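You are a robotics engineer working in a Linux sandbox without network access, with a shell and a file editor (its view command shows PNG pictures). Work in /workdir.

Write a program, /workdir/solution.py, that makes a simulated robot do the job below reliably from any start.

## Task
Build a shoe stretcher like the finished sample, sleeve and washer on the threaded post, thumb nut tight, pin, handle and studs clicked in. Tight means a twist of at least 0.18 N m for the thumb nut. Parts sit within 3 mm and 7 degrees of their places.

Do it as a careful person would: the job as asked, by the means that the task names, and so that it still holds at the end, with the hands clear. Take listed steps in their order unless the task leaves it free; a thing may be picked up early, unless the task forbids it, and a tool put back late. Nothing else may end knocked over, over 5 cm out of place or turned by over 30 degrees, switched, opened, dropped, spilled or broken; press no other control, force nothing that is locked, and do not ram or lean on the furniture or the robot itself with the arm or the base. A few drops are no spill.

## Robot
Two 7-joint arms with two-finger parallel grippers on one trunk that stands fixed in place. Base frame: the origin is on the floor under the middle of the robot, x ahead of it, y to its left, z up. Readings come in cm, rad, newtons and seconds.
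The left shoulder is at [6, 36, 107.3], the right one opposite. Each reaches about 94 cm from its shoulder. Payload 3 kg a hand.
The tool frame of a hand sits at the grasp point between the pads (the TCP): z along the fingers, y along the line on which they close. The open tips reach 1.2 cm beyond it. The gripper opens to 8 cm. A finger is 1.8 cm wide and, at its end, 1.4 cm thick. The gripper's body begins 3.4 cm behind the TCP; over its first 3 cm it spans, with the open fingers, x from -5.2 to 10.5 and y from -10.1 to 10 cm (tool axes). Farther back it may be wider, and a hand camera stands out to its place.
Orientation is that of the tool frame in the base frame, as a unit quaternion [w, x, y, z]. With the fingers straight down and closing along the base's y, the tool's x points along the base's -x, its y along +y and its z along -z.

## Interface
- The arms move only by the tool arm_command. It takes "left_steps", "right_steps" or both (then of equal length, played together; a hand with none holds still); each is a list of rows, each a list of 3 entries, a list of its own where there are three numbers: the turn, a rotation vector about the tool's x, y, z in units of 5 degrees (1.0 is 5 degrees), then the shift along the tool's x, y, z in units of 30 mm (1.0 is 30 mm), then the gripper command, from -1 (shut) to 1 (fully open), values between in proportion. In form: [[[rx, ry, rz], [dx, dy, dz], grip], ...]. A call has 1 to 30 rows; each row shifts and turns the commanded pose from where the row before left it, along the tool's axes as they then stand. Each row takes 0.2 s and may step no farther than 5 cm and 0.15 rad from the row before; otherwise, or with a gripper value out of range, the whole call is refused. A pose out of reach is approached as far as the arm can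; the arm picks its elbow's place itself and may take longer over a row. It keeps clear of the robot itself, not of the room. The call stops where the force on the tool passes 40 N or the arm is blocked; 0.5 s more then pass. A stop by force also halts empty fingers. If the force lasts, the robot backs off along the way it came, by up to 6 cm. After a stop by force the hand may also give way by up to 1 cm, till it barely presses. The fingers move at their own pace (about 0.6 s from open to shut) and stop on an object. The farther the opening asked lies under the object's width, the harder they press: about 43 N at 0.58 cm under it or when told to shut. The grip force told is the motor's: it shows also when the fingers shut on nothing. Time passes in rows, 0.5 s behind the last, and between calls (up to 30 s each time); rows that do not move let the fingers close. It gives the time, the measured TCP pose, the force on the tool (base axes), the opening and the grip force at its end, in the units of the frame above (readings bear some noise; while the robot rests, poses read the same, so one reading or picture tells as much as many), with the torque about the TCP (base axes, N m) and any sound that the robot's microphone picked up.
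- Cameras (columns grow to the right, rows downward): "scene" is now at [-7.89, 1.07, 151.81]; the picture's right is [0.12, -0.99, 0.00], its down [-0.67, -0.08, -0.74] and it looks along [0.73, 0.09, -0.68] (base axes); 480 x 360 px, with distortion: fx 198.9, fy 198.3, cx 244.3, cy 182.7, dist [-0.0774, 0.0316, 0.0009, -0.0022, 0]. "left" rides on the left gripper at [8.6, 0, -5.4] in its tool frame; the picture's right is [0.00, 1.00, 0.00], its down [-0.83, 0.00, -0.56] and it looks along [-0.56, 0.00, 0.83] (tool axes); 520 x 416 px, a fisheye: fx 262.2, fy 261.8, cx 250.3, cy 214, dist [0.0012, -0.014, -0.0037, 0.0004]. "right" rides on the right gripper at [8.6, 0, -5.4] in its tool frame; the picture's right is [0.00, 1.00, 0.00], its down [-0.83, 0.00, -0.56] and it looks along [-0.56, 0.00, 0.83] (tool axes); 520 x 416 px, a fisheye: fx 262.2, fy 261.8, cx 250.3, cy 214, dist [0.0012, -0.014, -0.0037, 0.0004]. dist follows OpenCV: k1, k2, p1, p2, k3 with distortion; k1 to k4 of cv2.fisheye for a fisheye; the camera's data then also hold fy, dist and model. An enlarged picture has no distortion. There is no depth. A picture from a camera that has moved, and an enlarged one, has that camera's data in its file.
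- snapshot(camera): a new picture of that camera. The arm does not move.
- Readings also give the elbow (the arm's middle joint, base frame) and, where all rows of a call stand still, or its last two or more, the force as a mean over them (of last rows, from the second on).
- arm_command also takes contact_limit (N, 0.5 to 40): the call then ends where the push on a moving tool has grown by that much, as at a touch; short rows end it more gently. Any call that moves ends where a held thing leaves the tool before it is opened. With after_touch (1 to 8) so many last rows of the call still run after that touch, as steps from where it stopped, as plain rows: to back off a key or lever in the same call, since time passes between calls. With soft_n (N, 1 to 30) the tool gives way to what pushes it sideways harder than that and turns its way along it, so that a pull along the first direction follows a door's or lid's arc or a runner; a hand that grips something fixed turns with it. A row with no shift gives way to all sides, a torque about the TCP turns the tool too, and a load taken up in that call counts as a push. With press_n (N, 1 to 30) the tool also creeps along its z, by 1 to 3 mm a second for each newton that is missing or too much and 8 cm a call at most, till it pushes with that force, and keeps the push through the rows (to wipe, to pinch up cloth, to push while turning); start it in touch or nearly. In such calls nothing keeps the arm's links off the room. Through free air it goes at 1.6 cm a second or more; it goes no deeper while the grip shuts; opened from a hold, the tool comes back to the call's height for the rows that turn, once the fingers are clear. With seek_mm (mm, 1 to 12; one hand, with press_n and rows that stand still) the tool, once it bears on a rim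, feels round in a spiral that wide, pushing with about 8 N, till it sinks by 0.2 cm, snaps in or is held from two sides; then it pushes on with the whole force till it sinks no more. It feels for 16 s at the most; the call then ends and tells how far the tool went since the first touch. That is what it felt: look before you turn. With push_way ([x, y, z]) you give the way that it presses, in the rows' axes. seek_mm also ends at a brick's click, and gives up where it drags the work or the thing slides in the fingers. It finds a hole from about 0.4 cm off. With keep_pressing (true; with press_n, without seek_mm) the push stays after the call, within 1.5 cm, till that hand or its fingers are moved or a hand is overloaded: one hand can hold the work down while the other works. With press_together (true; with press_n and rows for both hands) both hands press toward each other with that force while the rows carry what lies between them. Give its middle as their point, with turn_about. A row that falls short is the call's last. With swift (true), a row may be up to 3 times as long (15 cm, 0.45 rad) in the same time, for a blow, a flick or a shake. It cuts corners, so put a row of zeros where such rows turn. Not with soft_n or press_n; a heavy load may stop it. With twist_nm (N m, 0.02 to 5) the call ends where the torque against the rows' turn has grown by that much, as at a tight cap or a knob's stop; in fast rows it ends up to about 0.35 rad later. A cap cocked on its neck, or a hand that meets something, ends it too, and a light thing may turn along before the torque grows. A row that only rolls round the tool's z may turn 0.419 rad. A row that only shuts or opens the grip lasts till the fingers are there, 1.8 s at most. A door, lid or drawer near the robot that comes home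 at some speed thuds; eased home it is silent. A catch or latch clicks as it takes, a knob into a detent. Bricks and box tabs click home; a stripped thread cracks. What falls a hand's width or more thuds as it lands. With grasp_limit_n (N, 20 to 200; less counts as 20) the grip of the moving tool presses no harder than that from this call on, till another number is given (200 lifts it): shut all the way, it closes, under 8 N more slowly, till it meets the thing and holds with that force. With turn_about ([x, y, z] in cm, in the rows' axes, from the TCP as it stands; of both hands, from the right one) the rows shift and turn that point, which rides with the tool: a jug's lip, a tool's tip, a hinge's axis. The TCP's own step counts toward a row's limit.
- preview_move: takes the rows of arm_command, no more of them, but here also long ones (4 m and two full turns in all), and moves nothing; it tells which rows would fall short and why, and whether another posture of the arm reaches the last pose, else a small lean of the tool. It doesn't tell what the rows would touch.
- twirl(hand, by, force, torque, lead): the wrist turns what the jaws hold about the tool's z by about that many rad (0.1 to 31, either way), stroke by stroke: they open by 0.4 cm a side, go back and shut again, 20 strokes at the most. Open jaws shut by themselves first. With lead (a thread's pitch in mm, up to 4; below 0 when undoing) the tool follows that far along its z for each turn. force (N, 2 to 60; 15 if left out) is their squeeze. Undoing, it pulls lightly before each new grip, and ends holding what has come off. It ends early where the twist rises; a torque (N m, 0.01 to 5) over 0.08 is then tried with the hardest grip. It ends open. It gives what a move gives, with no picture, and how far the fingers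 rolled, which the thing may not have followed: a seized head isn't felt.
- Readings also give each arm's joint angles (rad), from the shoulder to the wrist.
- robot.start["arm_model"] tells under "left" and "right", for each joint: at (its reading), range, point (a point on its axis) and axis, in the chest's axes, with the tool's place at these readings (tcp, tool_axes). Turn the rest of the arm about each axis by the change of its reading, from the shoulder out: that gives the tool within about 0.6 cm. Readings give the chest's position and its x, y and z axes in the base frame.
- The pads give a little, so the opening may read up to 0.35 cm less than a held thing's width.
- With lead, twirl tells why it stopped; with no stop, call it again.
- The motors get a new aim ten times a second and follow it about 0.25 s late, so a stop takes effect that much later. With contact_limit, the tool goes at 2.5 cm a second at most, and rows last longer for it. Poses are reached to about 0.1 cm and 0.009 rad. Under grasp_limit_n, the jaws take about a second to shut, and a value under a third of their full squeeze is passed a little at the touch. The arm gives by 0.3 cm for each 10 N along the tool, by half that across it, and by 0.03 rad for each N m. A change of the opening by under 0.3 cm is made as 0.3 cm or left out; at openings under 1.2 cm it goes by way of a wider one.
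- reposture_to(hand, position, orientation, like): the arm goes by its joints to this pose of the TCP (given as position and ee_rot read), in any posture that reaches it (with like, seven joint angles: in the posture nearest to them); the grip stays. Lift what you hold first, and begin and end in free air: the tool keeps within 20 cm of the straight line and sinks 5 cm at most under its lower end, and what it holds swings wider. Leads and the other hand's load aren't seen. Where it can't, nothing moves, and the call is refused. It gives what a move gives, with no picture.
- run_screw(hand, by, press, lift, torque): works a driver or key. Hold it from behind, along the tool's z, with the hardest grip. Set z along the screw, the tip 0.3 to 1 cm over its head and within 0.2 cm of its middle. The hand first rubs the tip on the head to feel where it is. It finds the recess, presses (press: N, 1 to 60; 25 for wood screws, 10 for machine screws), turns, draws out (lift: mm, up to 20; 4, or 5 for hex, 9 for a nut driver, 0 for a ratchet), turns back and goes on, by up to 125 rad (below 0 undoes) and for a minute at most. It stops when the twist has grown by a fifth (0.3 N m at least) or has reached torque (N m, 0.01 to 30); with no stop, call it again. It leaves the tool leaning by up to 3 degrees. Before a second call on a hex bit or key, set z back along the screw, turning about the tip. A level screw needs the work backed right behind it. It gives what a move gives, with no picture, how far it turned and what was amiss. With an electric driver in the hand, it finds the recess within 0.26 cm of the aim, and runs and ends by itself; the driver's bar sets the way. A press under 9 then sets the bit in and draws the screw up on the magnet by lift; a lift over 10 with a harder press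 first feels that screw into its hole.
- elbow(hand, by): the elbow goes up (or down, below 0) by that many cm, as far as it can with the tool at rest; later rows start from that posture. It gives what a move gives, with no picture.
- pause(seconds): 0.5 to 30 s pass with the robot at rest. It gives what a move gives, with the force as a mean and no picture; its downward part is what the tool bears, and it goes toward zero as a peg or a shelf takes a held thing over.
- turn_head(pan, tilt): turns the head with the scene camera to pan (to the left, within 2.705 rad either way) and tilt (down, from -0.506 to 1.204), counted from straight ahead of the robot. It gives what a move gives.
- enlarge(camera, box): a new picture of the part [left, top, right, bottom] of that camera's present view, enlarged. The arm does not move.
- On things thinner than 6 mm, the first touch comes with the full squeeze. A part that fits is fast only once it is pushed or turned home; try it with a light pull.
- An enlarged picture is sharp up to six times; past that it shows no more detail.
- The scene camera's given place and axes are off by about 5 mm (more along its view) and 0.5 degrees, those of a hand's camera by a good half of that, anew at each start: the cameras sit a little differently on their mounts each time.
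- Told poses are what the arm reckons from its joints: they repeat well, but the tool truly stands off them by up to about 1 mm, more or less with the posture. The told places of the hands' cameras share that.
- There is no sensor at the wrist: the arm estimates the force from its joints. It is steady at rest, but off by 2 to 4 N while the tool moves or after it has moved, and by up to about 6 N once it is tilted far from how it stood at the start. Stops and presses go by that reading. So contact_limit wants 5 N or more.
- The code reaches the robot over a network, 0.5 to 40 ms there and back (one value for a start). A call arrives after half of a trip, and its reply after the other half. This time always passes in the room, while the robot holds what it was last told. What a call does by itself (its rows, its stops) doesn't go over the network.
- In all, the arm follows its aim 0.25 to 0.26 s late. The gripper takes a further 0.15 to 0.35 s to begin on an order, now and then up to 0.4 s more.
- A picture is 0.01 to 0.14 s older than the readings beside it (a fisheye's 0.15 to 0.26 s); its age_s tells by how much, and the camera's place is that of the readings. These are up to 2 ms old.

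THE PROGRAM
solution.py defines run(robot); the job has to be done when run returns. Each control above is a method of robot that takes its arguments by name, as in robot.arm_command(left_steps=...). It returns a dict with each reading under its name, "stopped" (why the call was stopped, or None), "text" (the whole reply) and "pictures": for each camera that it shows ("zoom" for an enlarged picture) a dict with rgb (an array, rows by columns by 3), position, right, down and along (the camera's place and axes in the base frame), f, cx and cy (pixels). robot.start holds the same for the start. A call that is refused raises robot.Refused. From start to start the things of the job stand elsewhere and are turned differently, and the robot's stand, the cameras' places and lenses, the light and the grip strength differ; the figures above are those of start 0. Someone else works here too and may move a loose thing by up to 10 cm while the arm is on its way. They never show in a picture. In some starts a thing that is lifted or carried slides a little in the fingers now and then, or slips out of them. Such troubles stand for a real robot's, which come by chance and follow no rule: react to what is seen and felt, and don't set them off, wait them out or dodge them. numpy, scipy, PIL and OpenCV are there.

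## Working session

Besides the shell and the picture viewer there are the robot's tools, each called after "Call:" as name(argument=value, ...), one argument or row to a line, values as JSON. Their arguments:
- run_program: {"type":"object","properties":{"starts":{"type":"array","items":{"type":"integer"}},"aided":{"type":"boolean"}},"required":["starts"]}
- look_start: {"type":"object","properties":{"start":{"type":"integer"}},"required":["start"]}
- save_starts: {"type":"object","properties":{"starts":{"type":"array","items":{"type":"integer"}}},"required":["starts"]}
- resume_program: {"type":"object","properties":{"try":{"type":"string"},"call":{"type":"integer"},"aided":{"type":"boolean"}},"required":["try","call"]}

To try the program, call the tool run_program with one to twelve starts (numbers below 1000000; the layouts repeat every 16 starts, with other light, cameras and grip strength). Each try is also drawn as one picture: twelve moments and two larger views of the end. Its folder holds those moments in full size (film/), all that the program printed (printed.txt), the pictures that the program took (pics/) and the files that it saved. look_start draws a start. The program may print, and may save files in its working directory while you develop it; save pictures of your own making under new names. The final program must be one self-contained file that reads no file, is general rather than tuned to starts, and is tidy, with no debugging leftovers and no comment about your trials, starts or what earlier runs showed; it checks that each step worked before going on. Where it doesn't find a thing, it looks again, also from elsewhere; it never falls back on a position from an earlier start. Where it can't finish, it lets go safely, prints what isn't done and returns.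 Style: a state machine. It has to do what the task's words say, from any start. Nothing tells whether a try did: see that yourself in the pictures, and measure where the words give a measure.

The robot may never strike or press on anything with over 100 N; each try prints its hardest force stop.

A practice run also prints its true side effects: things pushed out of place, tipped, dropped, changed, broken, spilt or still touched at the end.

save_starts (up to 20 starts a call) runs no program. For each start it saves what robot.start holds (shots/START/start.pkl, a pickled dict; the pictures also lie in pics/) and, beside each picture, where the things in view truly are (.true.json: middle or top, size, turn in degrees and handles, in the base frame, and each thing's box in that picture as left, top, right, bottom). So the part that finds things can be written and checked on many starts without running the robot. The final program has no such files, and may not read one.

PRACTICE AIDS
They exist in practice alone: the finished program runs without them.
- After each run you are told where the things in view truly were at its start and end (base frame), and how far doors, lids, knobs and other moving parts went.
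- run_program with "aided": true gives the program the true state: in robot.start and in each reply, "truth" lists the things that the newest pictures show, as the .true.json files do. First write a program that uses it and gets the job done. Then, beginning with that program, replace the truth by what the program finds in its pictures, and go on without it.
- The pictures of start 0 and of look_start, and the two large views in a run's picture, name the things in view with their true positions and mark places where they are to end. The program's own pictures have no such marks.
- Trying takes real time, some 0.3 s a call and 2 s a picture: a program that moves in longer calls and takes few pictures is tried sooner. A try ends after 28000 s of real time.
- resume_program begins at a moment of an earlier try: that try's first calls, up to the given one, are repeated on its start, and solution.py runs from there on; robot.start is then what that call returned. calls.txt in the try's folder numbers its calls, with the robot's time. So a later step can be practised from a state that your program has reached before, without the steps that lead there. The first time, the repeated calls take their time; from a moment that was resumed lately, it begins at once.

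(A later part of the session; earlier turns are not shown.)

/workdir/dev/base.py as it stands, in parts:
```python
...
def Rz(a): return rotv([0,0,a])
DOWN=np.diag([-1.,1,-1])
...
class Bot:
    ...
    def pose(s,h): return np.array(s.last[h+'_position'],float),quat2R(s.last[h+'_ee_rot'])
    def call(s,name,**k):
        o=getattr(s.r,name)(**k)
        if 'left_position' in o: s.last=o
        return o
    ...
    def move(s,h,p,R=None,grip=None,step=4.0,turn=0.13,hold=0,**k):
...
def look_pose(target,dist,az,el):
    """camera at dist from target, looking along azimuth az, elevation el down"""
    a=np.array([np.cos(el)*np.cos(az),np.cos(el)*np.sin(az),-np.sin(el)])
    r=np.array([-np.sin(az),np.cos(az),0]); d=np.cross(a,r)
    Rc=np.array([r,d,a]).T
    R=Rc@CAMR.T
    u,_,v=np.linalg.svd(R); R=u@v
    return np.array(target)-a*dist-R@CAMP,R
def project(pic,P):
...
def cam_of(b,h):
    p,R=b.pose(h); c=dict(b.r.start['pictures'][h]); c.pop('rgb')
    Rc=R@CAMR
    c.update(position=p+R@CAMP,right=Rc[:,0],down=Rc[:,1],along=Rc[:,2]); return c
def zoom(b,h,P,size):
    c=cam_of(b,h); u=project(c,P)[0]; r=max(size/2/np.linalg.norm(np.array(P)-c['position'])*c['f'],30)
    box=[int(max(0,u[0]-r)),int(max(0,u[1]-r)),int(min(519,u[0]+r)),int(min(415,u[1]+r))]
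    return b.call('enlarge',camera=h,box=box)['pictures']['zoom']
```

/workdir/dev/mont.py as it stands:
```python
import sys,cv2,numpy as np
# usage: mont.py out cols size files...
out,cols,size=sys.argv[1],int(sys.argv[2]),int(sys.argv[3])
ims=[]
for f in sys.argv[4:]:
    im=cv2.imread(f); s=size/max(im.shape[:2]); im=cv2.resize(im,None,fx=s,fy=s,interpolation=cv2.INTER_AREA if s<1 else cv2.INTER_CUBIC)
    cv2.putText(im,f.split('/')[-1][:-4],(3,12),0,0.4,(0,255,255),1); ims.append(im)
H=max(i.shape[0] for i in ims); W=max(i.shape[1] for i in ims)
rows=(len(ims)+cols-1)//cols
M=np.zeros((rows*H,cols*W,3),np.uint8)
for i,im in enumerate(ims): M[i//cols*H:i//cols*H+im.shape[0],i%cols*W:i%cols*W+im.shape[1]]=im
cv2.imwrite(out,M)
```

View /workdir/pics/m.png

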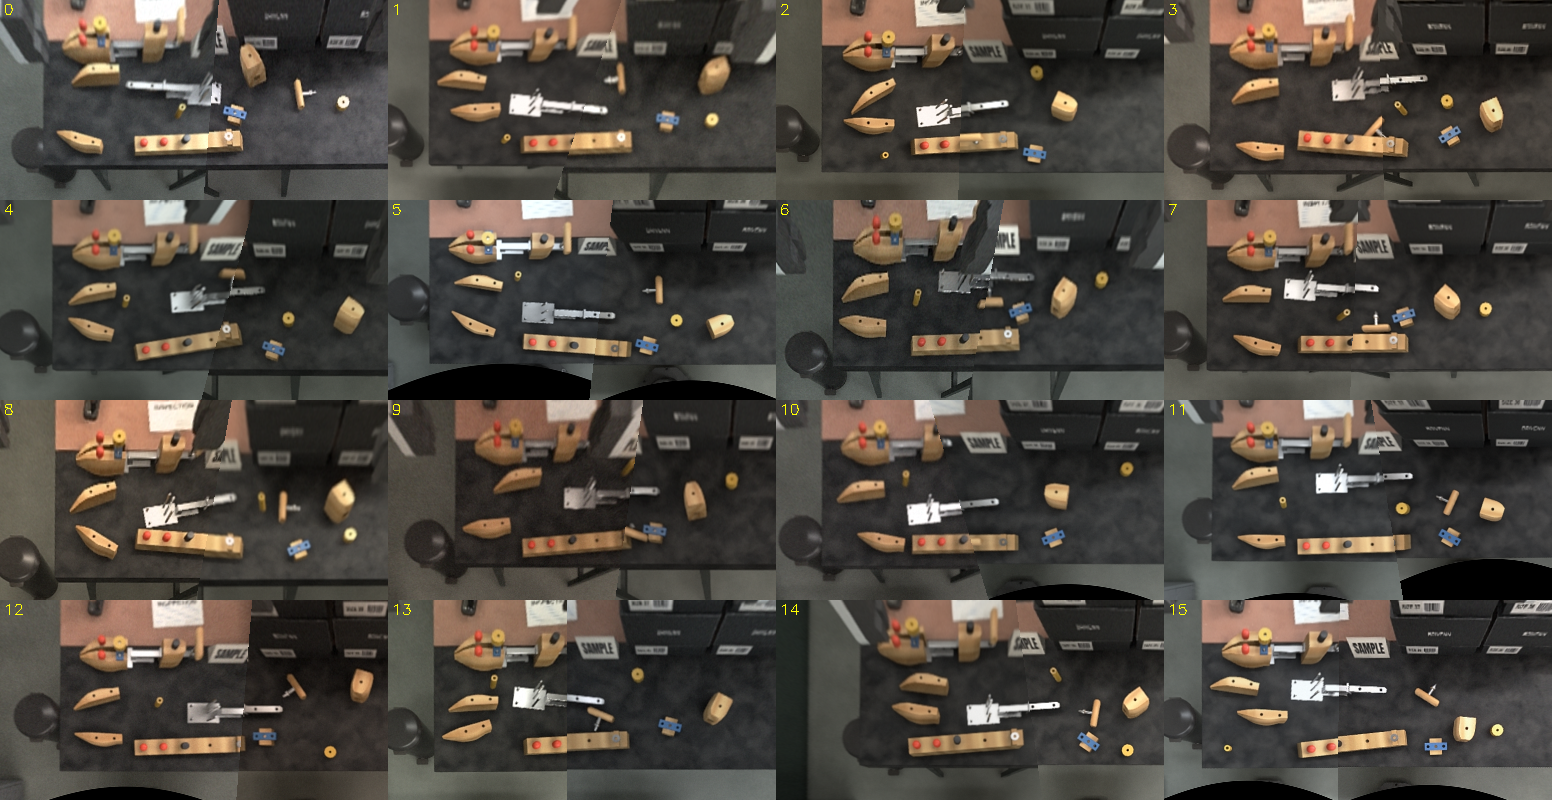

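```bash
cd /workdir && cat > dev/ex3.py <<'E'
def run(robot):
    b=Bot(robot); S={}
    c=np.array([45,-12,100.])
    p,R=look_pose(c+[0,0,6],34,np.radians(-90),np.radians(10))
    b.move('left',p,R,hold=2)
    for yaw,g in [(0,1),(90,1),(90,-0.5),(90,-1),(-90,-1)]:
        b.move('right',c,Rz(np.radians(yaw))@DOWN,grip=g,hold=6)
        S['g_%d_%g'%(yaw,g)]=(zoom(b,'left',c+[0,0,8],30),b.pose('right'),b.last['right_finger_gap'])
        S['t_%d_%g'%(yaw,g)]=(zoom(b,'left',c+[0,0,2],12),b.pose('right'),b.last['right_finger_gap'])
    pickle.dump(S,open('views.pkl','wb'))
    b.move('right',c,DOWN,grip=1)
    for i in range(4):
        o=b.call('arm_command',right_steps=[[[0,0,0],[0,0,0],1]]*2); print(o['time'],o['right_position'],o['right_ee_rot'])
    for i in range(6):
        o=b.call('arm_command',right_steps=[[[0,0,0],[0.01,0,0],1]]); print(o['time'],o['right_position'],o['right_ee_rot'])
    for i in range(6):
        o=b.call('arm_command',right_steps=[[[0,0,0],[-0.01,0,0],1]]); print(o['time'],o['right_position'],o['right_ee_rot'])
    for g in (0.5,0,-0.5,-0.55,-0.6,-0.7,-1):
        o=b.call('arm_command',right_steps=[[[0,0,0],[0,0,0],g]]); print(g,o['time'],o['right_finger_gap'],o['right_finger_force'])
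    o=robot.preview_move(right_steps=[[[0,0,0],[-20,0,0],1]]); print(o)
    o=robot.preview_move(right_steps=[[[0,0,0],[-2,0,0],1]]); print(o)
    o=robot.snapshot(camera='right'); print({k:v for k,v in o['pictures']['right'].items() if k!='rgb'}); print(cam_of(b,'right'))
    o=robot.twirl(hand='right',by=3,force=15,torque=0.25,lead=1); print(o['text'], o['stopped'], o.keys())
E
cat dev/base.py dev/ex3.py > solution.py
```

```text
(no output)
```

Call:
run_program(
  starts=[6],
)

```text
start 6: the program ran to its end; ended at 45 s after 45 calls; force stops 0; side effects: none; picture: runs/005_start6/film.png
truly, at the start (base frame, cm): stretcher frame middle [82.7, -3.7, 78.4], turned -3.0 degrees; spreader sleeve middle [78.0, 13.9, 77.3], turned -128.0 degrees; left toe half middle [71.1, 27.3, 77.4], turned -5.0 degrees; right toe half middle [80.8, 26.8, 77.4], turned 10.0 degrees; bridge plate middle [74.3, -12.4, 77.4], turned -71.0 degrees; washer middle [67.4, -9.6, 79.0], turned -88.0 degrees; stretcher heel middle [76.5, -22.5, 78.0], turned -126.0 degrees; thumb nut middle [82.3, -32.4, 76.7], turned -44.0 degrees; lock pin middle [66.9, 3.6, 78.0], turned -88.0 degrees; stretcher handle middle [78.8, -4.7, 76.7], turned -90.0 degrees; pressure stud middle [66.5, 13.1, 78.4], turned -88.0 degrees; pressure stud middle [66.7, 8.4, 78.4], turned -88.0 degrees; peg block middle [67.0, 1.6, 77.4], turned -88.0 degrees; rest block middle [74.3, -12.4, 76.6], turned -71.0 degrees; finished sample stretcher middle [91.0, 15.0, 78.8], turned 0.0 degrees
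truly, at the end (base frame, cm): stretcher frame middle [82.7, -3.7, 78.4], turned -3.0 degrees; spreader sleeve middle [78.0, 13.9, 77.3], turned -128.0 degrees; left toe half middle [71.1, 27.3, 77.4], turned -5.0 degrees; right toe half middle [80.8, 26.8, 77.4], turned 10.0 degrees; bridge plate middle [74.3, -12.4, 77.4], turned -71.0 degrees; washer middle [67.4, -9.6, 79.0], turned -88.0 degrees; stretcher heel middle [76.5, -22.5, 78.0], turned -126.0 degrees; thumb nut middle [82.3, -32.4, 76.7], turned -44.0 degrees; lock pin middle [66.9, 3.6, 78.0], turned -88.0 degrees; stretcher handle middle [78.8, -4.7, 76.7], turned -90.0 degrees; pressure stud middle [66.5, 13.1, 78.4], turned -88.0 degrees; pressure stud middle [66.7, 8.4, 78.4], turned -88.0 degrees; peg block middle [67.0, 1.6, 77.4], turned -88.0 degrees; rest block middle [74.3, -12.4, 76.6], turned -71.0 degrees
': None, 'text': 'right hand would fall short: row 1 (row 1: joint 2, 7 at its end (1 is at the shoulder); short by 5.6 cm and 0.0 rad; another posture of the arm reaches the last pose)', 'right hand would fall short': 'row 1 (row 1: joint 2, 7 at its end (1 is at the shoulder); short by 5.6 cm and 0.0 rad; another posture of the arm reaches the last pose)', 'pictures': {}}
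{'position': array([ 41.74,  -4.02, 105.43]), 'right': array([ 9.182e-01,  3.962e-01, -9.000e-04]), 'down': array([ 0.3277, -0.758 ,  0.5639]), 'along': array([ 0.2228, -0.5181, -0.8258]), 'f': 262.2, 'cx': 250.3, 'cy': 214.0, 'fy': 261.8, 'dist': array([ 0.0012, -0.014 , -0.0037,  0.0004]), 'model': 'fisheye', 'age_s': 0.209}
{'position': array([ 41.67036764,  -4.06971458, 105.4005266 ]), 'right': array([ 0.91875174,  0.39483218, -0.00167046]), 'down': array([ 0.32753964, -0.75978981,  0.56160993]), 'along': array([ 0.22047248, -0.51652724, -0.8273814 ]), 'f': 262.2, 'cx': 250.3, 'cy': 214.0, 'fy': 261.8, 'dist': array([ 0.0012, -0.014 , -0.0037,  0.0004]), 'model': 'fisheye', 'age_s': 0.204}
time: 44.8
left_position: [45.02, 11.56, 114.35]
left_ee_rot: [0.276, 0.649, 0.653, -0.274]
left_wrist_force: [0.5, 0.8, -2.0]
left_mean force: [0.48, 0.84, -1.89]
left_wrist_torque: [-0.1, -0.22, -0.16]
left_finger_gap: 8.01
left_finger_force: 0.1
left_joint angles: [0.635, -0.464, -0.262, 2.492, 0.801, 0.925, -1.627]
left_elbow: [1.6, 41.9, 139.1]
right_position: [45.06, -11.98, 100.01]
right_ee_rot: [0.0, 0.55, 0.835, -0.001]
right_wrist_force: [1.9, -1.7, -0.6]
right_mean force: [1.88, -1.78, -0.6]
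right_wrist_torque: [0.09, 0.32, 0.16]
right_finger_gap: 0.0
right_finger_force: 33.4
right_joint angles: [2.283, -1.721, -1.197, 2.328, -1.419, 1.946, -3.649]
right_elbow: [32.51, -55.0, 105.61]
chest position: [-0.0, 0.0, 107.29]
chest axes: [[1.0, 0.0, 0.0], [0.0, 1.0, 0.0], [0.0, 0.0, 1.0]]
head pan, tilt: [-0.03, 0.752]
fingers rolled: 0.0
strokes: 0
stopped: the jaws are shut, and hold nothing the jaws are shut, and hold nothing dict_keys(['stopped', 'text', 'time', 'left_position', 'left_ee_rot', 'left_wrist_force', 'left_mean force', 'left_wrist_torque', 'left_finger_gap', 'left_finger_force', 'left_joint angles', 'left_elbow', 'right_position', 'right_ee_rot', 'right_wrist_force', 'right_mean force', 'right_wrist_torque', 'right_finger_gap', 'right_finger_force', 'right_joint angles', 'right_elbow', 'chest position', 'chest axes', 'head pan, tilt', 'fingers rolled', 'strokes', 'pictures'])
```

```bash
cd /workdir && head -36 runs/005_start6/printed.txt | cut -c1-330; rm -rf pics/g; mkdir -p pics/g; python3 -c "
import sys; sys.path.insert(0,'dev')
from base import *
S=pickle.load(open('runs/005_start6/views.pkl','rb'))
for k,(v,(p,R),gap) in S.items():
    im=v['rgb'][...,::-1].copy()
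    ax=0 if k[2]=='0' else 1
    st=2 if k[0]=='g' else 1
    for a in np.arange(-12,13,st):
        for z in np.arange(-24,3,st):
            q=np.zeros(3); q[ax]=a; q[2]=z; u=project(v,p+R@q)[0]
            cv2.circle(im,(int(u[0]),int(u[1])),2 if a==0 or z==0 else 1,(0,0,255) if a==0 or z==0 else (0,255,0),-1)
    cv2.imwrite('pics/g/'+k+'.png',im[::-1,::-1])
"; python3 dev/mont.py pics/m.png 3 520 pics/g/g_0_1.png pics/g/g_90_1.png pics/g/g_90_-0.5.png pics/g/t_0_1.png pics/g/t_90_1.png pics/g/t_90_-0.5.png
```

```text
left move [ 45.    11.62 114.32] err [-0.02 -0.05  0.05] [ 0.13 -0.05  0.29] F [-0.1, 0.1, -2.4] gap 8.01
right move [ 45. -12. 100.] err [-0.04  0.04  0.02] [0. 0. 0.] F [1.4, 0.7, 2.5] gap 8.01
right move [ 45. -12. 100.] err [-0.03  0.04  0.03] [-0.16  0.16 -0.16] F [0.4, -1.1, 1.5] gap 8.01
right move [ 45. -12. 100.] err [-0.05 -0.06 -0.04] [ 0.16 -0.16 -0.16] F [0.2, 0.4, 1.7] gap 2.0
right move [ 45. -12. 100.] err [ 0.   -0.05 -0.04] [ 0.16 -0.16  0.4 ] F [0.0, 1.0, 0.9] gap 0.0
right move [ 45. -12. 100.] err [ 0.01  0.02 -0.03] [-0.16 -0.   -0.4 ] F [3.2, 1.0, -0.7] gap 0.0
right move [ 45. -12. 100.] err [ 0.05  0.03 -0.02] [  0.     0.12 -67.16] F [2.0, -1.7, -0.1] gap 8.01
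24.4 [45.03, -11.98, 100.01] [0.0, 0.553, 0.833, -0.001]
25.3 [45.03, -11.98, 100.01] [0.0, 0.553, 0.833, -0.001]
26.2 [45.03, -11.98, 100.01] [0.0, 0.553, 0.833, -0.001]
27.1 [45.03, -11.98, 100.01] [0.0, 0.553, 0.833, -0.001]
27.8 [45.03, -11.86, 100.01] [0.0, 0.553, 0.833, -0.001]
28.6 [45.03, -11.87, 100.01] [0.0, 0.553, 0.833, -0.001]
29.3 [45.03, -11.87, 100.01] [0.0, 0.553, 0.833, -0.001]
30.0 [44.95, -11.89, 100.02] [0.001, 0.553, 0.833, -0.002]
30.7 [44.96, -11.78, 100.0] [0.0, 0.553, 0.833, -0.001]
31.4 [44.95, -11.78, 100.01] [0.0, 0.553, 0.833, -0.001]
32.2 [44.95, -11.78, 100.01] [0.0, 0.553, 0.833, -0.001]
32.9 [44.95, -11.78, 100.01] [0.0, 0.553, 0.833, -0.001]
33.6 [44.93, -11.89, 100.02] [0.0, 0.553, 0.833, -0.001]
34.3 [44.93, -11.89, 100.02] [0.0, 0.553, 0.833, -0.001]
35.0 [44.93, -11.89, 100.02] [0.0, 0.553, 0.833, -0.001]
35.8 [45.03, -11.89, 100.02] [0.0, 0.553, 0.833, -0.001]
0.5 36.7 6.01 0.1
0 37.8 4.0 0.1
-0.5 38.9 2.0 0.2
-0.55 40.1 1.69 0.0
-0.6 40.9 1.69 0.1
-0.7 41.8 1.21 0.1
-1 42.7 0.0 32.4
{'stopped': None, 'text': 'right hand would fall short: row 1 (row 1: joint 2, 7 at its end (1 is at the shoulder); short by 59.6 cm and 0.0 rad; another posture of the arm reaches the last pose)', 'right hand would fall short': 'row 1 (row 1: joint 2, 7 at its end (1 is at the shoulder); short by 59.6 cm and 0.0 rad; another po
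{'stopped': None, 'text': 'right hand would fall short: row 1 (row 1: joint 2, 7 at its end (1 is at the shoulder); short by 5.6 cm and 0.0 rad; another posture of the arm reaches the last pose)', 'right hand would fall short': 'row 1 (row 1: joint 2, 7 at its end (1 is at the shoulder); short by 5.6 cm and 0.0 rad; another post
{'position': array([ 41.74,  -4.02, 105.43]), 'right': array([ 9.182e-01,  3.962e-01, -9.000e-04]), 'down': array([ 0.3277, -0.758 ,  0.5639]), 'along': array([ 0.2228, -0.5181, -0.8258]), 'f': 262.2, 'cx': 250.3, 'cy': 214.0, 'fy': 261.8, 'dist': array([ 0.0012, -0.014 , -0.0037,  0.0004]), 'model': 'fisheye', 'age_s': 0.209}
{'position': array([ 41.67036764,  -4.06971458, 105.4005266 ]), 'right': array([ 0.91875174,  0.39483218, -0.00167046]), 'down': array([ 0.32753964, -0.75978981,  0.56160993]), 'along': array([ 0.22047248, -0.51652724, -0.8273814 ]), 'f': 262.2, 'cx': 250.3, 'cy': 214.0, 'fy': 261.8, 'dist': array([ 0.0012, -0.014 , -0.0037,  0.
time: 44.8
left_position: [45.02, 11.56, 114.35]
```

View /workdir/pics/m.png

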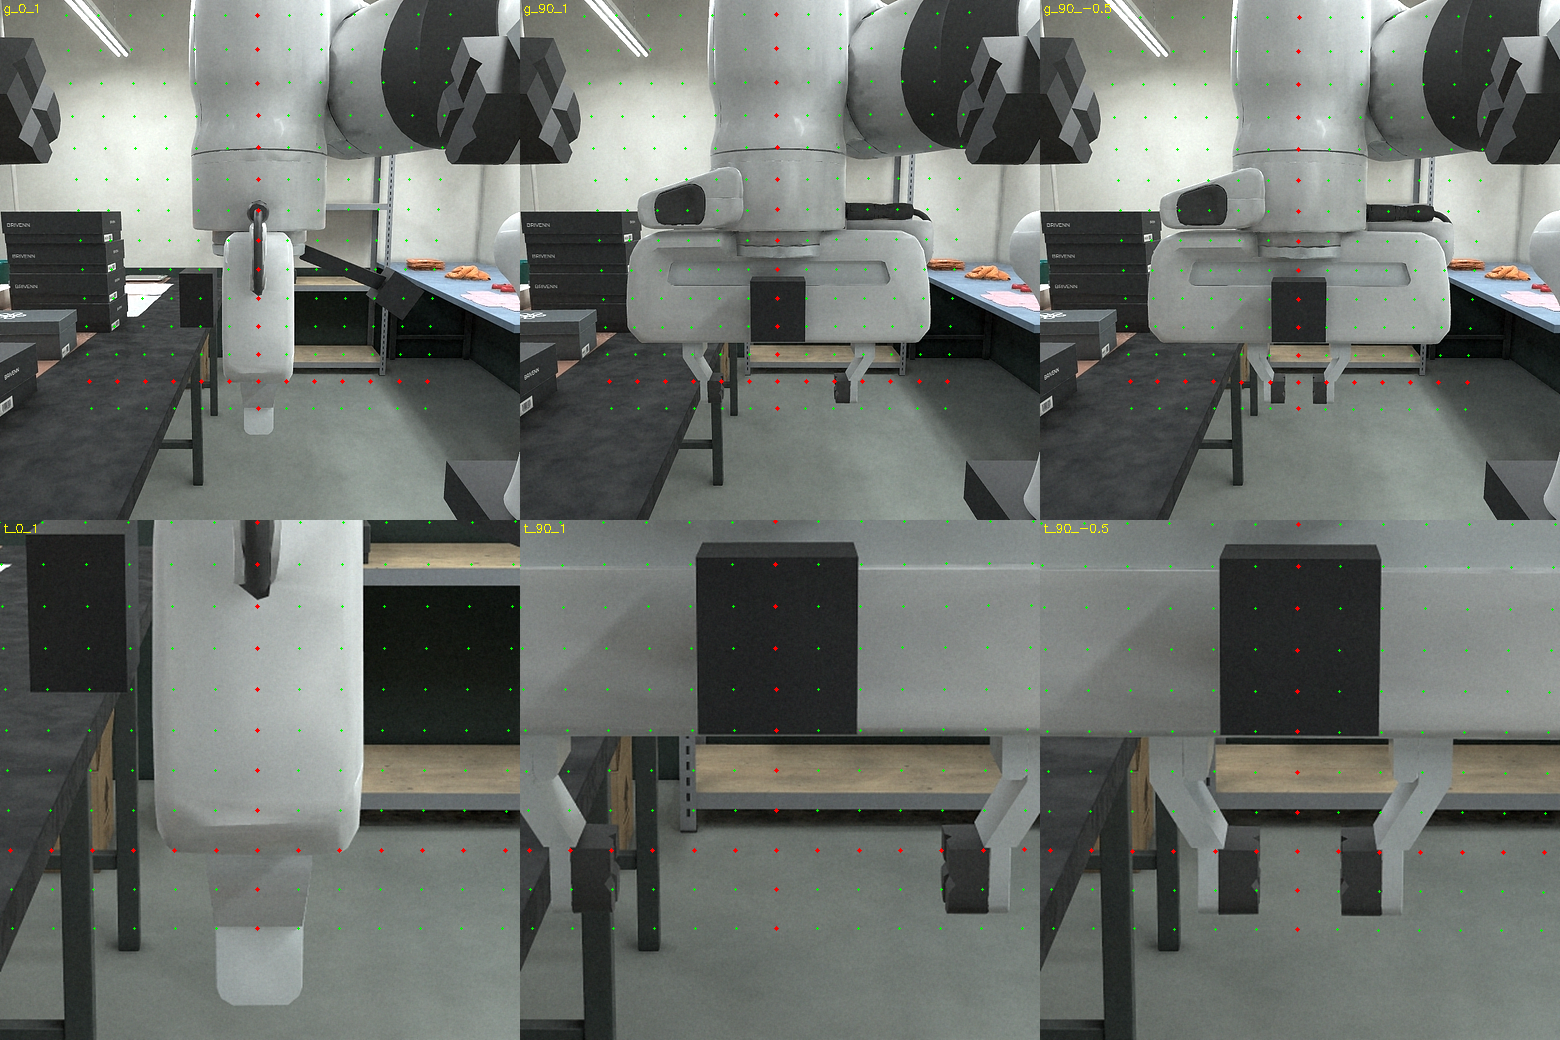

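```bash
cd /workdir && python3 -c "
import pickle
for s in range(16):
    d=pickle.load(open(f'shots/{s}/start.pkl','rb')); print(s,[(d['pictures'][c]['f'],d['pictures'][c]['cx']) for c in ('left','right','scene')],end=' ')
"; cat > dev/ex4.py <<'E'
def run(robot):
    b=Bot(robot); S={}
    T={t['name']:t for t in robot.start['truth']}
    def keep(k,h,pic): S[k]=dict(pic,hand=h,tcp=b.pose(h),gap=b.last[h+'_finger_gap'])
    def view(h,name,c,az,el,dist,sz):
        p,R=look_pose(np.array(c),dist,np.radians(az),np.radians(el))
        o=b.move(h,p,R,hold=2)
        keep('%s_%d_%d'%(name,az,el),h,zoom(b,h,c,sz))
    for h in ('left','right'):
        for g,boxes in [(1,[[100,270,200,370],[300,270,400,370]]),(0,[[150,230,350,400]]),(-0.8,[[195,270,305,380]])]:
            b.call('arm_command',**{h+'_steps':[[[0,0,0],[0,0,0],g]]*3})
            for i,box in enumerate(boxes): keep('f_%s_%g_%d'%(h,g,i),h,robot.enlarge(camera=h,box=box)['pictures']['zoom'])
    c=T['left toe half']['centre']
    for az,el in [(0,88),(0,25),(60,35),(0,56),(-70,35),(-120,40),(-170,40),(-90,56),(0,56)]: view('left','toe',c,az,el,21,14)
    c=T['spreader sleeve']['centre']
    for az,el in [(0,80),(0,30)]: view('left','sleeve',c,az,el,19,5)
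    for az in (-90,-45,0,45,90,0):
        b.move('left',[45.1,16.5,86],Rz(np.radians(az))@DOWN,hold=2); keep('roll_%d'%az,'left',zoom(b,'left',[45.1,17,77.5],10))
    pickle.dump(S,open('views.pkl','wb'))
E
cat dev/base.py dev/ex4.py > solution.py
```

```text
0 [(262.2, 250.3), (262.2, 250.3), (198.9, 244.3)] 1 [(262.2, 250.3), (262.2, 250.3), (213.7, 244.3)] 2 [(262.2, 250.3), (262.2, 250.3), (229.6, 244.3)] 3 [(262.2, 250.3), (262.2, 250.3), (241.7, 244.3)] 4 [(262.2, 250.3), (262.2, 250.3), (213.3, 244.3)] 5 [(262.2, 250.3), (262.2, 250.3), (247.2, 244.3)] 6 [(262.2, 250.3), (262.2, 250.3), (219.5, 244.3)] 7 [(262.2, 250.3), (262.2, 250.3), (205.5, 244.3)] 8 [(262.2, 250.3), (262.2, 250.3), (253.2, 244.3)] 9 [(262.2, 250.3), (262.2, 250.3), (220.7, 244.3)] 10 [(262.2, 250.3), (262.2, 250.3), (251.7, 244.3)] 11 [(262.2, 250.3), (262.2, 250.3), (205.5, 244.3)] 12 [(262.2, 250.3), (262.2, 250.3), (196.1, 244.3)] 13 [(262.2, 250.3), (262.2, 250.3), (259.5, 244.3)] 14 [(262.2, 250.3), (262.2, 250.3), (193.9, 244.3)] 15 [(262.2, 250.3), (262.2, 250.3), (254.2, 244.3)] 
```

Call:
run_program(
  starts=[5],
  aided=true,
)

```text
start 5: the program ran to its end; ended at 43 s after 48 calls; force stops 0; side effects: none; picture: runs/006_start5/film.png
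truly, at the start (base frame, cm): stretcher frame middle [44.6, 9.3, 78.4], turned -3.0 degrees; spreader sleeve middle [53.8, 22.5, 77.3], turned -74.0 degrees; left toe half middle [41.9, 33.8, 77.4], turned -19.0 degrees; right toe half middle [52.6, 32.1, 77.4], turned -13.0 degrees; bridge plate middle [36.9, -10.4, 77.4], turned -105.0 degrees; washer middle [36.1, -3.5, 79.0], turned -94.0 degrees; stretcher heel middle [41.5, -28.0, 78.0], turned 22.0 degrees; thumb nut middle [43.0, -17.5, 76.7], turned 50.0 degrees; lock pin middle [37.1, 9.7, 78.0], turned -94.0 degrees; stretcher handle middle [50.6, -11.5, 76.7], turned 1.0 degrees; pressure stud middle [37.8, 19.1, 78.4], turned -94.0 degrees; pressure stud middle [37.4, 14.4, 78.4], turned -94.0 degrees; rest block middle [36.9, -10.4, 76.6], turned -105.0 degrees; shoe box lid middle [75.1, -14.9, 99.8], turned -90.0 degrees; empty size 38 shoe box middle [75.1, -14.9, 98.3], turned -90.0 degrees; finished sample stretcher middle [61.0, 25.0, 78.8], turned 0.0 degrees
truly, at the end (base frame, cm): stretcher frame middle [44.6, 9.3, 78.4], turned -3.0 degrees; spreader sleeve middle [53.8, 22.5, 77.3], turned -74.0 degrees; left toe half middle [41.9, 33.8, 77.4], turned -19.0 degrees; right toe half middle [52.6, 32.1, 77.4], turned -13.0 degrees; bridge plate middle [36.9, -10.4, 77.4], turned -105.0 degrees; washer middle [36.1, -3.5, 79.0], turned -94.0 degrees; stretcher heel middle [41.5, -28.0, 78.0], turned 22.0 degrees; thumb nut middle [43.0, -17.5, 76.7], turned 50.0 degrees; lock pin middle [37.1, 9.7, 78.0], turned -94.0 degrees; stretcher handle middle [50.6, -11.5, 76.7], turned 1.0 degrees; pressure stud middle [37.8, 19.1, 78.4], turned -94.0 degrees; pressure stud middle [37.4,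 14.4, 78.4], turned -94.0 degrees; peg block middle [36.9, 7.7, 77.4], turned -94.0 degrees; finished sample stretcher middle [61.0, 25.0, 78.8], turned 0.0 degrees; sample sign middle [62.0, 2.5, 77.7], turned -90.0 degrees; rest block middle [36.9, -10.4, 76.6], turned -105.0 degrees
left move [45.58 33.8  89.24] err [ 0.01 -0.01 -0.04] [-0.03 -0.06 -0.11] F [-1.1, 1.0, 0.0] gap 7.99
left move [33.02 33.8  86.06] err [0.52 0.06 0.16] [0.3  2.66 0.2 ] F [-0.4, 0.2, 0.5] gap 7.99
left move [38.28 27.53 87.47] err [-0.06 -0.11  0.01] [-0.44  0.15 -0.01] F [-0.9, -0.3, 0.5] gap 7.99
left move [38.75 33.8  89.39] err [-0.27 -2.84 -0.8 ] [ 5.47 -9.37 26.4 ] F [-1.5, -0.5, -1.0] gap 7.99
left move [39.42 40.61 87.47] err [-0.97 -7.97  0.92] [ 6.83  7.14 79.44] F [0.4, -0.2, 0.3] gap 7.99
left move [45.07 39.29 88.06] err [-6.52 -6.45  0.33] [  4.72  -0.19 126.02] F [-0.6, 0.6, -0.9] gap 7.99
left move [48.14 34.9  88.06] err [-9.5  -2.09  0.31] [  5.09  -3.55 173.5 ] F [-0.9, -0.9, 1.6] gap 7.99
left move [41.9  36.95 89.39] err [-3.35 -4.08 -1.  ] [ -7.79 -12.51  91.74] F [-0.8, -0.5, 0.4] gap 7.99
left move [38.75 33.8  89.39] err [-0.18 -0.97 -1.01] [  2.99 -12.86   2.18] F [-0.7, -0.3, 1.0] gap 7.99
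left move [56.15 22.5  87.57] err [-16.86   9.68   0.7 ] [  4.91 -36.14   1.22] F [-1.1, -0.4, 1.5] gap 7.99
left move [47.44 22.5  85.7 ] err [0.03 0.05 0.07] [-0.2   0.24 -0.16] F [-1.5, 0.2, 0.7] gap 7.99
left move [45.1 16.5 86. ] err [-0.01  0.02 -0.05] [ 0.08 -0.08  0.32] F [-0.5, 0.6, 0.1] gap 7.99
left move [45.1 16.5 86. ] err [-0.04  0.    0.03] [-0.04 -0.11 -0.03] F [0.1, -0.5, 0.9] gap 7.99
left move [45.1 16.5 86. ] err [0.03 0.   0.03] [-0.23  0.11 -0.34] F [0.1, 0.2, 1.1] gap 7.99
left move [45.1 16.5 86. ] err [0.05 0.01 0.03] [0.17 0.19 0.18] F [-1.4, -0.1, 1.3] gap 7.99
left move [45.1 16.5 86. ] err [-0.01  0.03  0.04] [-0.   -0.16  0.16] F [-0.5, 0.2, -0.1] gap 7.99
left move [45.1 16.5 86. ] err [-0.02 -0.01  0.04] [ 0.   -0.11 -0.34] F [-1.9, -0.5, 1.4] gap 7.99
```

```bash
cd /workdir; rm -rf pics/w; mkdir -p pics/w && python3 -c "
import pickle,cv2
S=pickle.load(open('runs/006_start5/views.pkl','rb'))
for k,v in S.items(): cv2.imwrite('pics/w/'+k+'.png',v['rgb'][...,::-1]); print(k,v['rgb'].shape,v['f'],end='; ')
"; python3 dev/mont.py pics/m.png 3 520 pics/w/f_left_1* pics/w/f_left_-0.8* pics/w/f_right_1* pics/w/f_right_0*;  python3 dev/mont.py pics/m2.png 3 440 pics/w/toe_0_88* pics/w/toe_0_25* pics/w/toe_60* pics/w/toe_-70* pics/w/toe_-120* pics/w/toe_-170*
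```

```text
f_left_1_0 (520, 520, 3) 909.0; f_left_1_1 (520, 520, 3) 910.6; f_left_0_0 (520, 520, 3) 521.9; f_left_-0.8_0 (520, 520, 3) 972.7; f_right_1_0 (520, 520, 3) 909.0; f_right_1_1 (520, 520, 3) 910.6; f_right_0_0 (520, 520, 3) 521.9; f_right_-0.8_0 (520, 520, 3) 972.7; toe_0_88 (520, 520, 3) 715.4; toe_0_25 (520, 520, 3) 708.1; toe_60_35 (520, 520, 3) 724.0; toe_0_56 (520, 520, 3) 634.6; toe_-70_35 (520, 520, 3) 647.4; toe_-120_40 (520, 520, 3) 639.4; toe_-170_40 (520, 520, 3) 631.1; toe_-90_56 (520, 520, 3) 639.4; sleeve_0_80 (520, 520, 3) 1757.5; sleeve_0_30 (520, 520, 3) 1939.8; roll_-90 (520, 520, 3) 768.4; roll_-45 (520, 520, 3) 774.2; roll_0 (520, 520, 3) 788.5; roll_45 (520, 520, 3) 798.8; roll_90 (520, 520, 3) 806.4; 
```

View /workdir/pics/m.png

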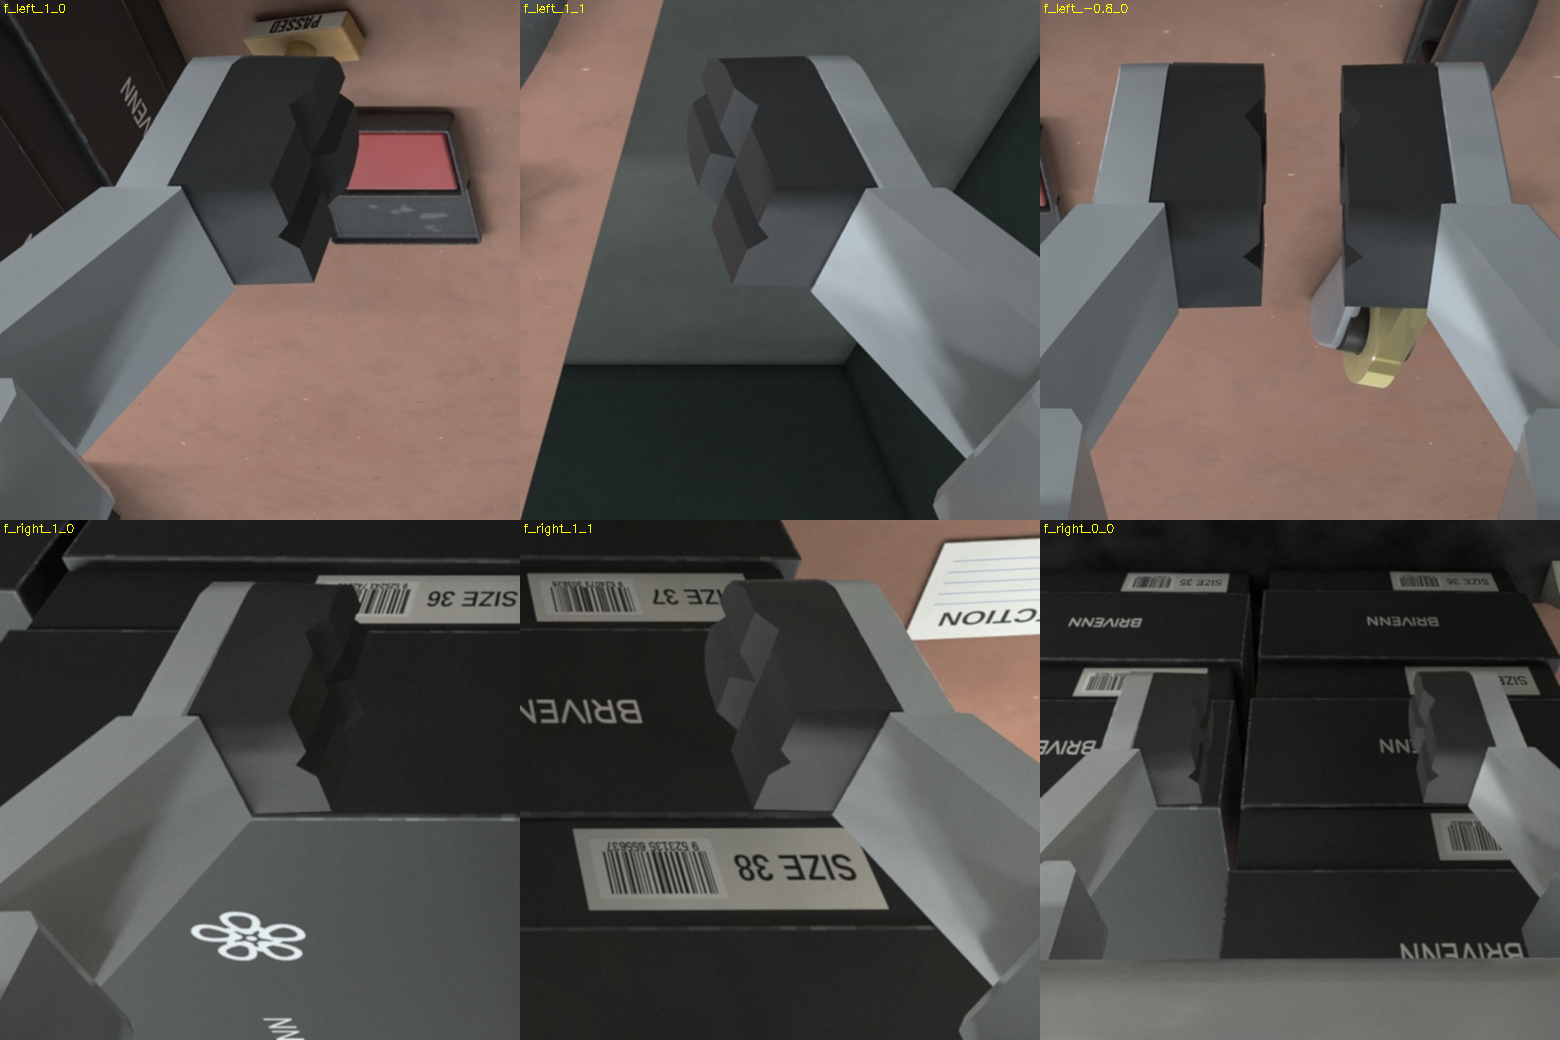

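View /workdir/pics/m2.png

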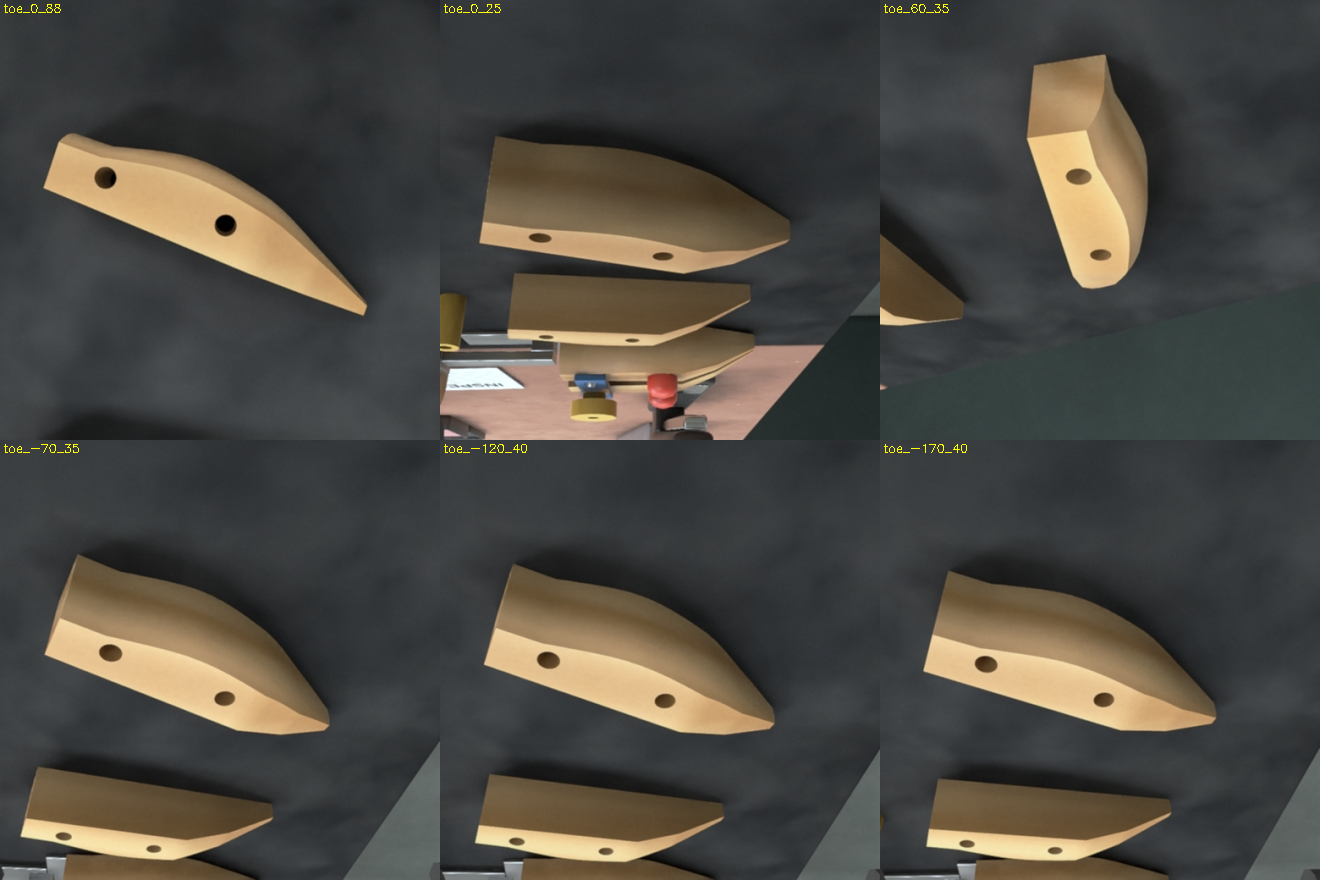

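```bash
cd /workdir && sed -n 14,26p runs/006_start5/calls.txt; cat > dev/ex5.py <<'E'
def run(robot):
    print('\n'.join(l for l in robot.start['text'].split('\n') if not l.startswith('right')), robot.start['stopped'])
    print(robot.start.keys())
    o=robot.preview_move(left_steps=[[[0,0,10],[0,0,0],1]]); print(o['text'])
    o=robot.reposture_to(hand='left',position=[45,30,100],orientation=[0,0,1,0],like=[0.1,-0.2,0.1,2.4,0,0.9,0.2]); print('\n'.join(l for l in o['text'].split('\n') if not l.startswith('right')))
E
cat dev/base.py dev/ex5.py > solution.py
```

```text
14 8.7 s enlarge
15 10.8 s arm_command
16 10.8 s enlarge
17 14.6 s arm_command
18 14.6 s enlarge
19 17.4 s arm_command
20 17.4 s enlarge
21 19.1 s arm_command
22 19.1 s enlarge
23 20.3 s arm_command
24 20.3 s enlarge
25 21.0 s arm_command
26 21.0 s enlarge
```

Call:
resume_program(
  try="006_start5",
  call=21,
)

```text
start 5: the program ran to its end; ended at 24 s after 2 calls; force stops 0; side effects: none; picture: runs/007_start5/film.png
truly, at the start (base frame, cm): stretcher frame middle [44.6, 9.3, 78.4], turned -3.0 degrees; spreader sleeve middle [53.8, 22.5, 77.3], turned -74.0 degrees; left toe half middle [41.9, 33.8, 77.4], turned -19.0 degrees; right toe half middle [52.6, 32.1, 77.4], turned -13.0 degrees; bridge plate middle [36.9, -10.4, 77.4], turned -105.0 degrees; washer middle [36.1, -3.5, 79.0], turned -94.0 degrees; stretcher heel middle [41.5, -28.0, 78.0], turned 22.0 degrees; thumb nut middle [43.0, -17.5, 76.7], turned 50.0 degrees; lock pin middle [37.1, 9.7, 78.0], turned -94.0 degrees; stretcher handle middle [50.6, -11.5, 76.7], turned 1.0 degrees; pressure stud middle [37.8, 19.1, 78.4], turned -94.0 degrees; pressure stud middle [37.4, 14.4, 78.4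], turned -94.0 degrees; rest block middle [36.9, -10.4, 76.6], turned -105.0 degrees; shoe box lid middle [75.1, -14.9, 99.8], turned -90.0 degrees; empty size 38 shoe box middle [75.1, -14.9, 98.3], turned -90.0 degrees; finished sample stretcher middle [61.0, 25.0, 78.8], turned 0.0 degrees
truly, at the end (base frame, cm): stretcher frame middle [44.6, 9.3, 78.4], turned -3.0 degrees; spreader sleeve middle [53.8, 22.5, 77.3], turned -74.0 degrees; left toe half middle [41.9, 33.8, 77.4], turned -19.0 degrees; right toe half middle [52.6, 32.1, 77.4], turned -13.0 degrees; bridge plate middle [36.9, -10.4, 77.4], turned -105.0 degrees; washer middle [36.1, -3.5, 79.0], turned -94.0 degrees; stretcher heel middle [41.5, -28.0, 78.0], turned 22.0 degrees; thumb nut middle [43.0, -17.5, 76.7], turned 50.0 degrees; lock pin middle [37.1, 9.7, 78.0], turned -94.0 degrees; stretcher handle middle [50.6, -11.5, 76.7], turned 1.0 degrees; pressure stud middle [37.8, 19.1, 78.4], turned -94.0 degrees; pressure stud middle [37.4, 14.4, 78.4], turned -94.0 degrees; finished sample stretcher middle [61.0, 25.0, 78.8], turned 0.0 degrees; rest block middle [36.9, -10.4, 76.6], turned -105.0 degrees; shoe box lid middle [75.1, -14.9, 99.8], turned -90.0 degrees; empty size 38 shoe box middle [75.1, -14.9, 98.3], turned -90.0 degrees
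time: 19.1
left_position: [38.47, 30.96, 88.59]
left_ee_rot: [0.08, -0.228, 0.969, 0.047]
left_wrist_force: [-1.5, -0.5, -1.0]
left_wrist_torque: [-0.14, -0.29, -0.22]
left_finger_gap: 7.99
left_finger_force: 0.0
left_joint angles: [-2.501, -0.126, 2.819, 2.47, 2.868, -0.48, -2.119]
left_elbow: [17.0, 31.1, 137.69]
left hand out of reach, approached as far as the arm can: row 6 (row 6: joint 3, 5 at its end (1 is at the shoulder); short by 0.8 cm and 0.122 rad)
left joints allow a turn about the tool's z of: [1.571, -4.189]
chest position: [0.0, 0.0, 107.31]
chest axes: [[1.0, 0.0, 0.0], [0.0, 1.0, 0.0], [0.0, 0.0, 1.0]]
head pan, tilt: [0.119, 0.916] None
dict_keys(['stopped', 'text', 'time', 'left_position', 'left_ee_rot', 'left_wrist_force', 'left_wrist_torque', 'left_finger_gap', 'left_finger_force', 'left_joint angles', 'left_elbow', 'left hand out of reach, approached as far as the arm can', 'right_position', 'right_ee_rot', 'right_wrist_force', 'right_wrist_torque', 'right_finger_gap', 'right_finger_force', 'right_joint angles', 'right_elbow', "left joints allow a turn about the tool's z of", 'chest position', 'chest axes', 'head pan, tilt', 'pictures', 'arm_model'])
every row is in reach
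time: 24.1
left_position: [44.99, 29.97, 99.98]
left_ee_rot: [0.002, -0.002, 1.0, 0.001]
left_wrist_force: [-0.4, -0.6, 1.2]
left_wrist_torque: [-0.22, -0.04, -0.14]
left_finger_gap: 7.99
left_finger_force: 0.0
left_joint angles: [-0.145, -0.386, 0.304, 2.658, 0.147, 0.857, 0.045]
left_elbow: [1.79, 32.89, 139.5]
chest position: [0.0, 0.0, 107.31]
chest axes: [[1.0, 0.0, 0.0], [0.0, 1.0, 0.0], [0.0, 0.0, 1.0]]
head pan, tilt: [0.119, 0.916]
```

```bash
mkdir -p /workdir/src && cd /workdir
cat > dev/ex6.py <<'E'
def run(robot):
    b=Bot(robot); S={}
    T={t['name']:t for t in robot.start['truth']}
    def keep(k,h,pic): S[k]=dict(pic,hand=h,tcp=b.pose(h),gap=b.last[h+'_finger_gap'],q=b.last[h+'_joint angles'])
    c=T['lock pin']['centre']
    for h,dy in (('left',18),('right',-26)):
        b.move(h,[c[0]+9,c[1]+dy,100],DOWN,hold=1)
    for h in ('left','right'):
        keep('s_'+h,h,robot.snapshot(camera=h)['pictures'][h])
        for i,box in enumerate([[70,10,270,250],[230,10,430,250]]): keep('z_%s_%d'%(h,i),h,robot.enlarge(camera=h,box=box)['pictures']['zoom'])
    for g,boxes in [(1,[[100,275,195,370]]+[[305,275,400,370]]),(-0.7,[[195,275,305,385]])]:
        b.call('arm_command',left_steps=[[[0,0,0],[0,0,0],g]]*3,right_steps=[[[0,0,0],[0,0,0],g]]*3)
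        for h in ('left','right'):
            for i,box in enumerate(boxes): keep('f_%s_%g_%d'%(h,g,i),h,robot.enlarge(camera=h,box=box)['pictures']['zoom'])
    pickle.dump(S,open('views.pkl','wb'))
    t=time.process_time(); a=np.random.rand(1500,1000); [np.maximum(a,0.3)/(a+1) for _ in range(50)]; print('cpu',time.process_time()-t)
E
cat dev/base.py dev/ex6.py > solution.py; python3 -c "
import time,numpy as np
t=time.process_time(); a=np.random.rand(1500,1000); [np.maximum(a,0.3)/(a+1) for _ in range(50)]; print('cpu',time.process_time()-t)"
```

```text
cpu 0.7620355470000001
```

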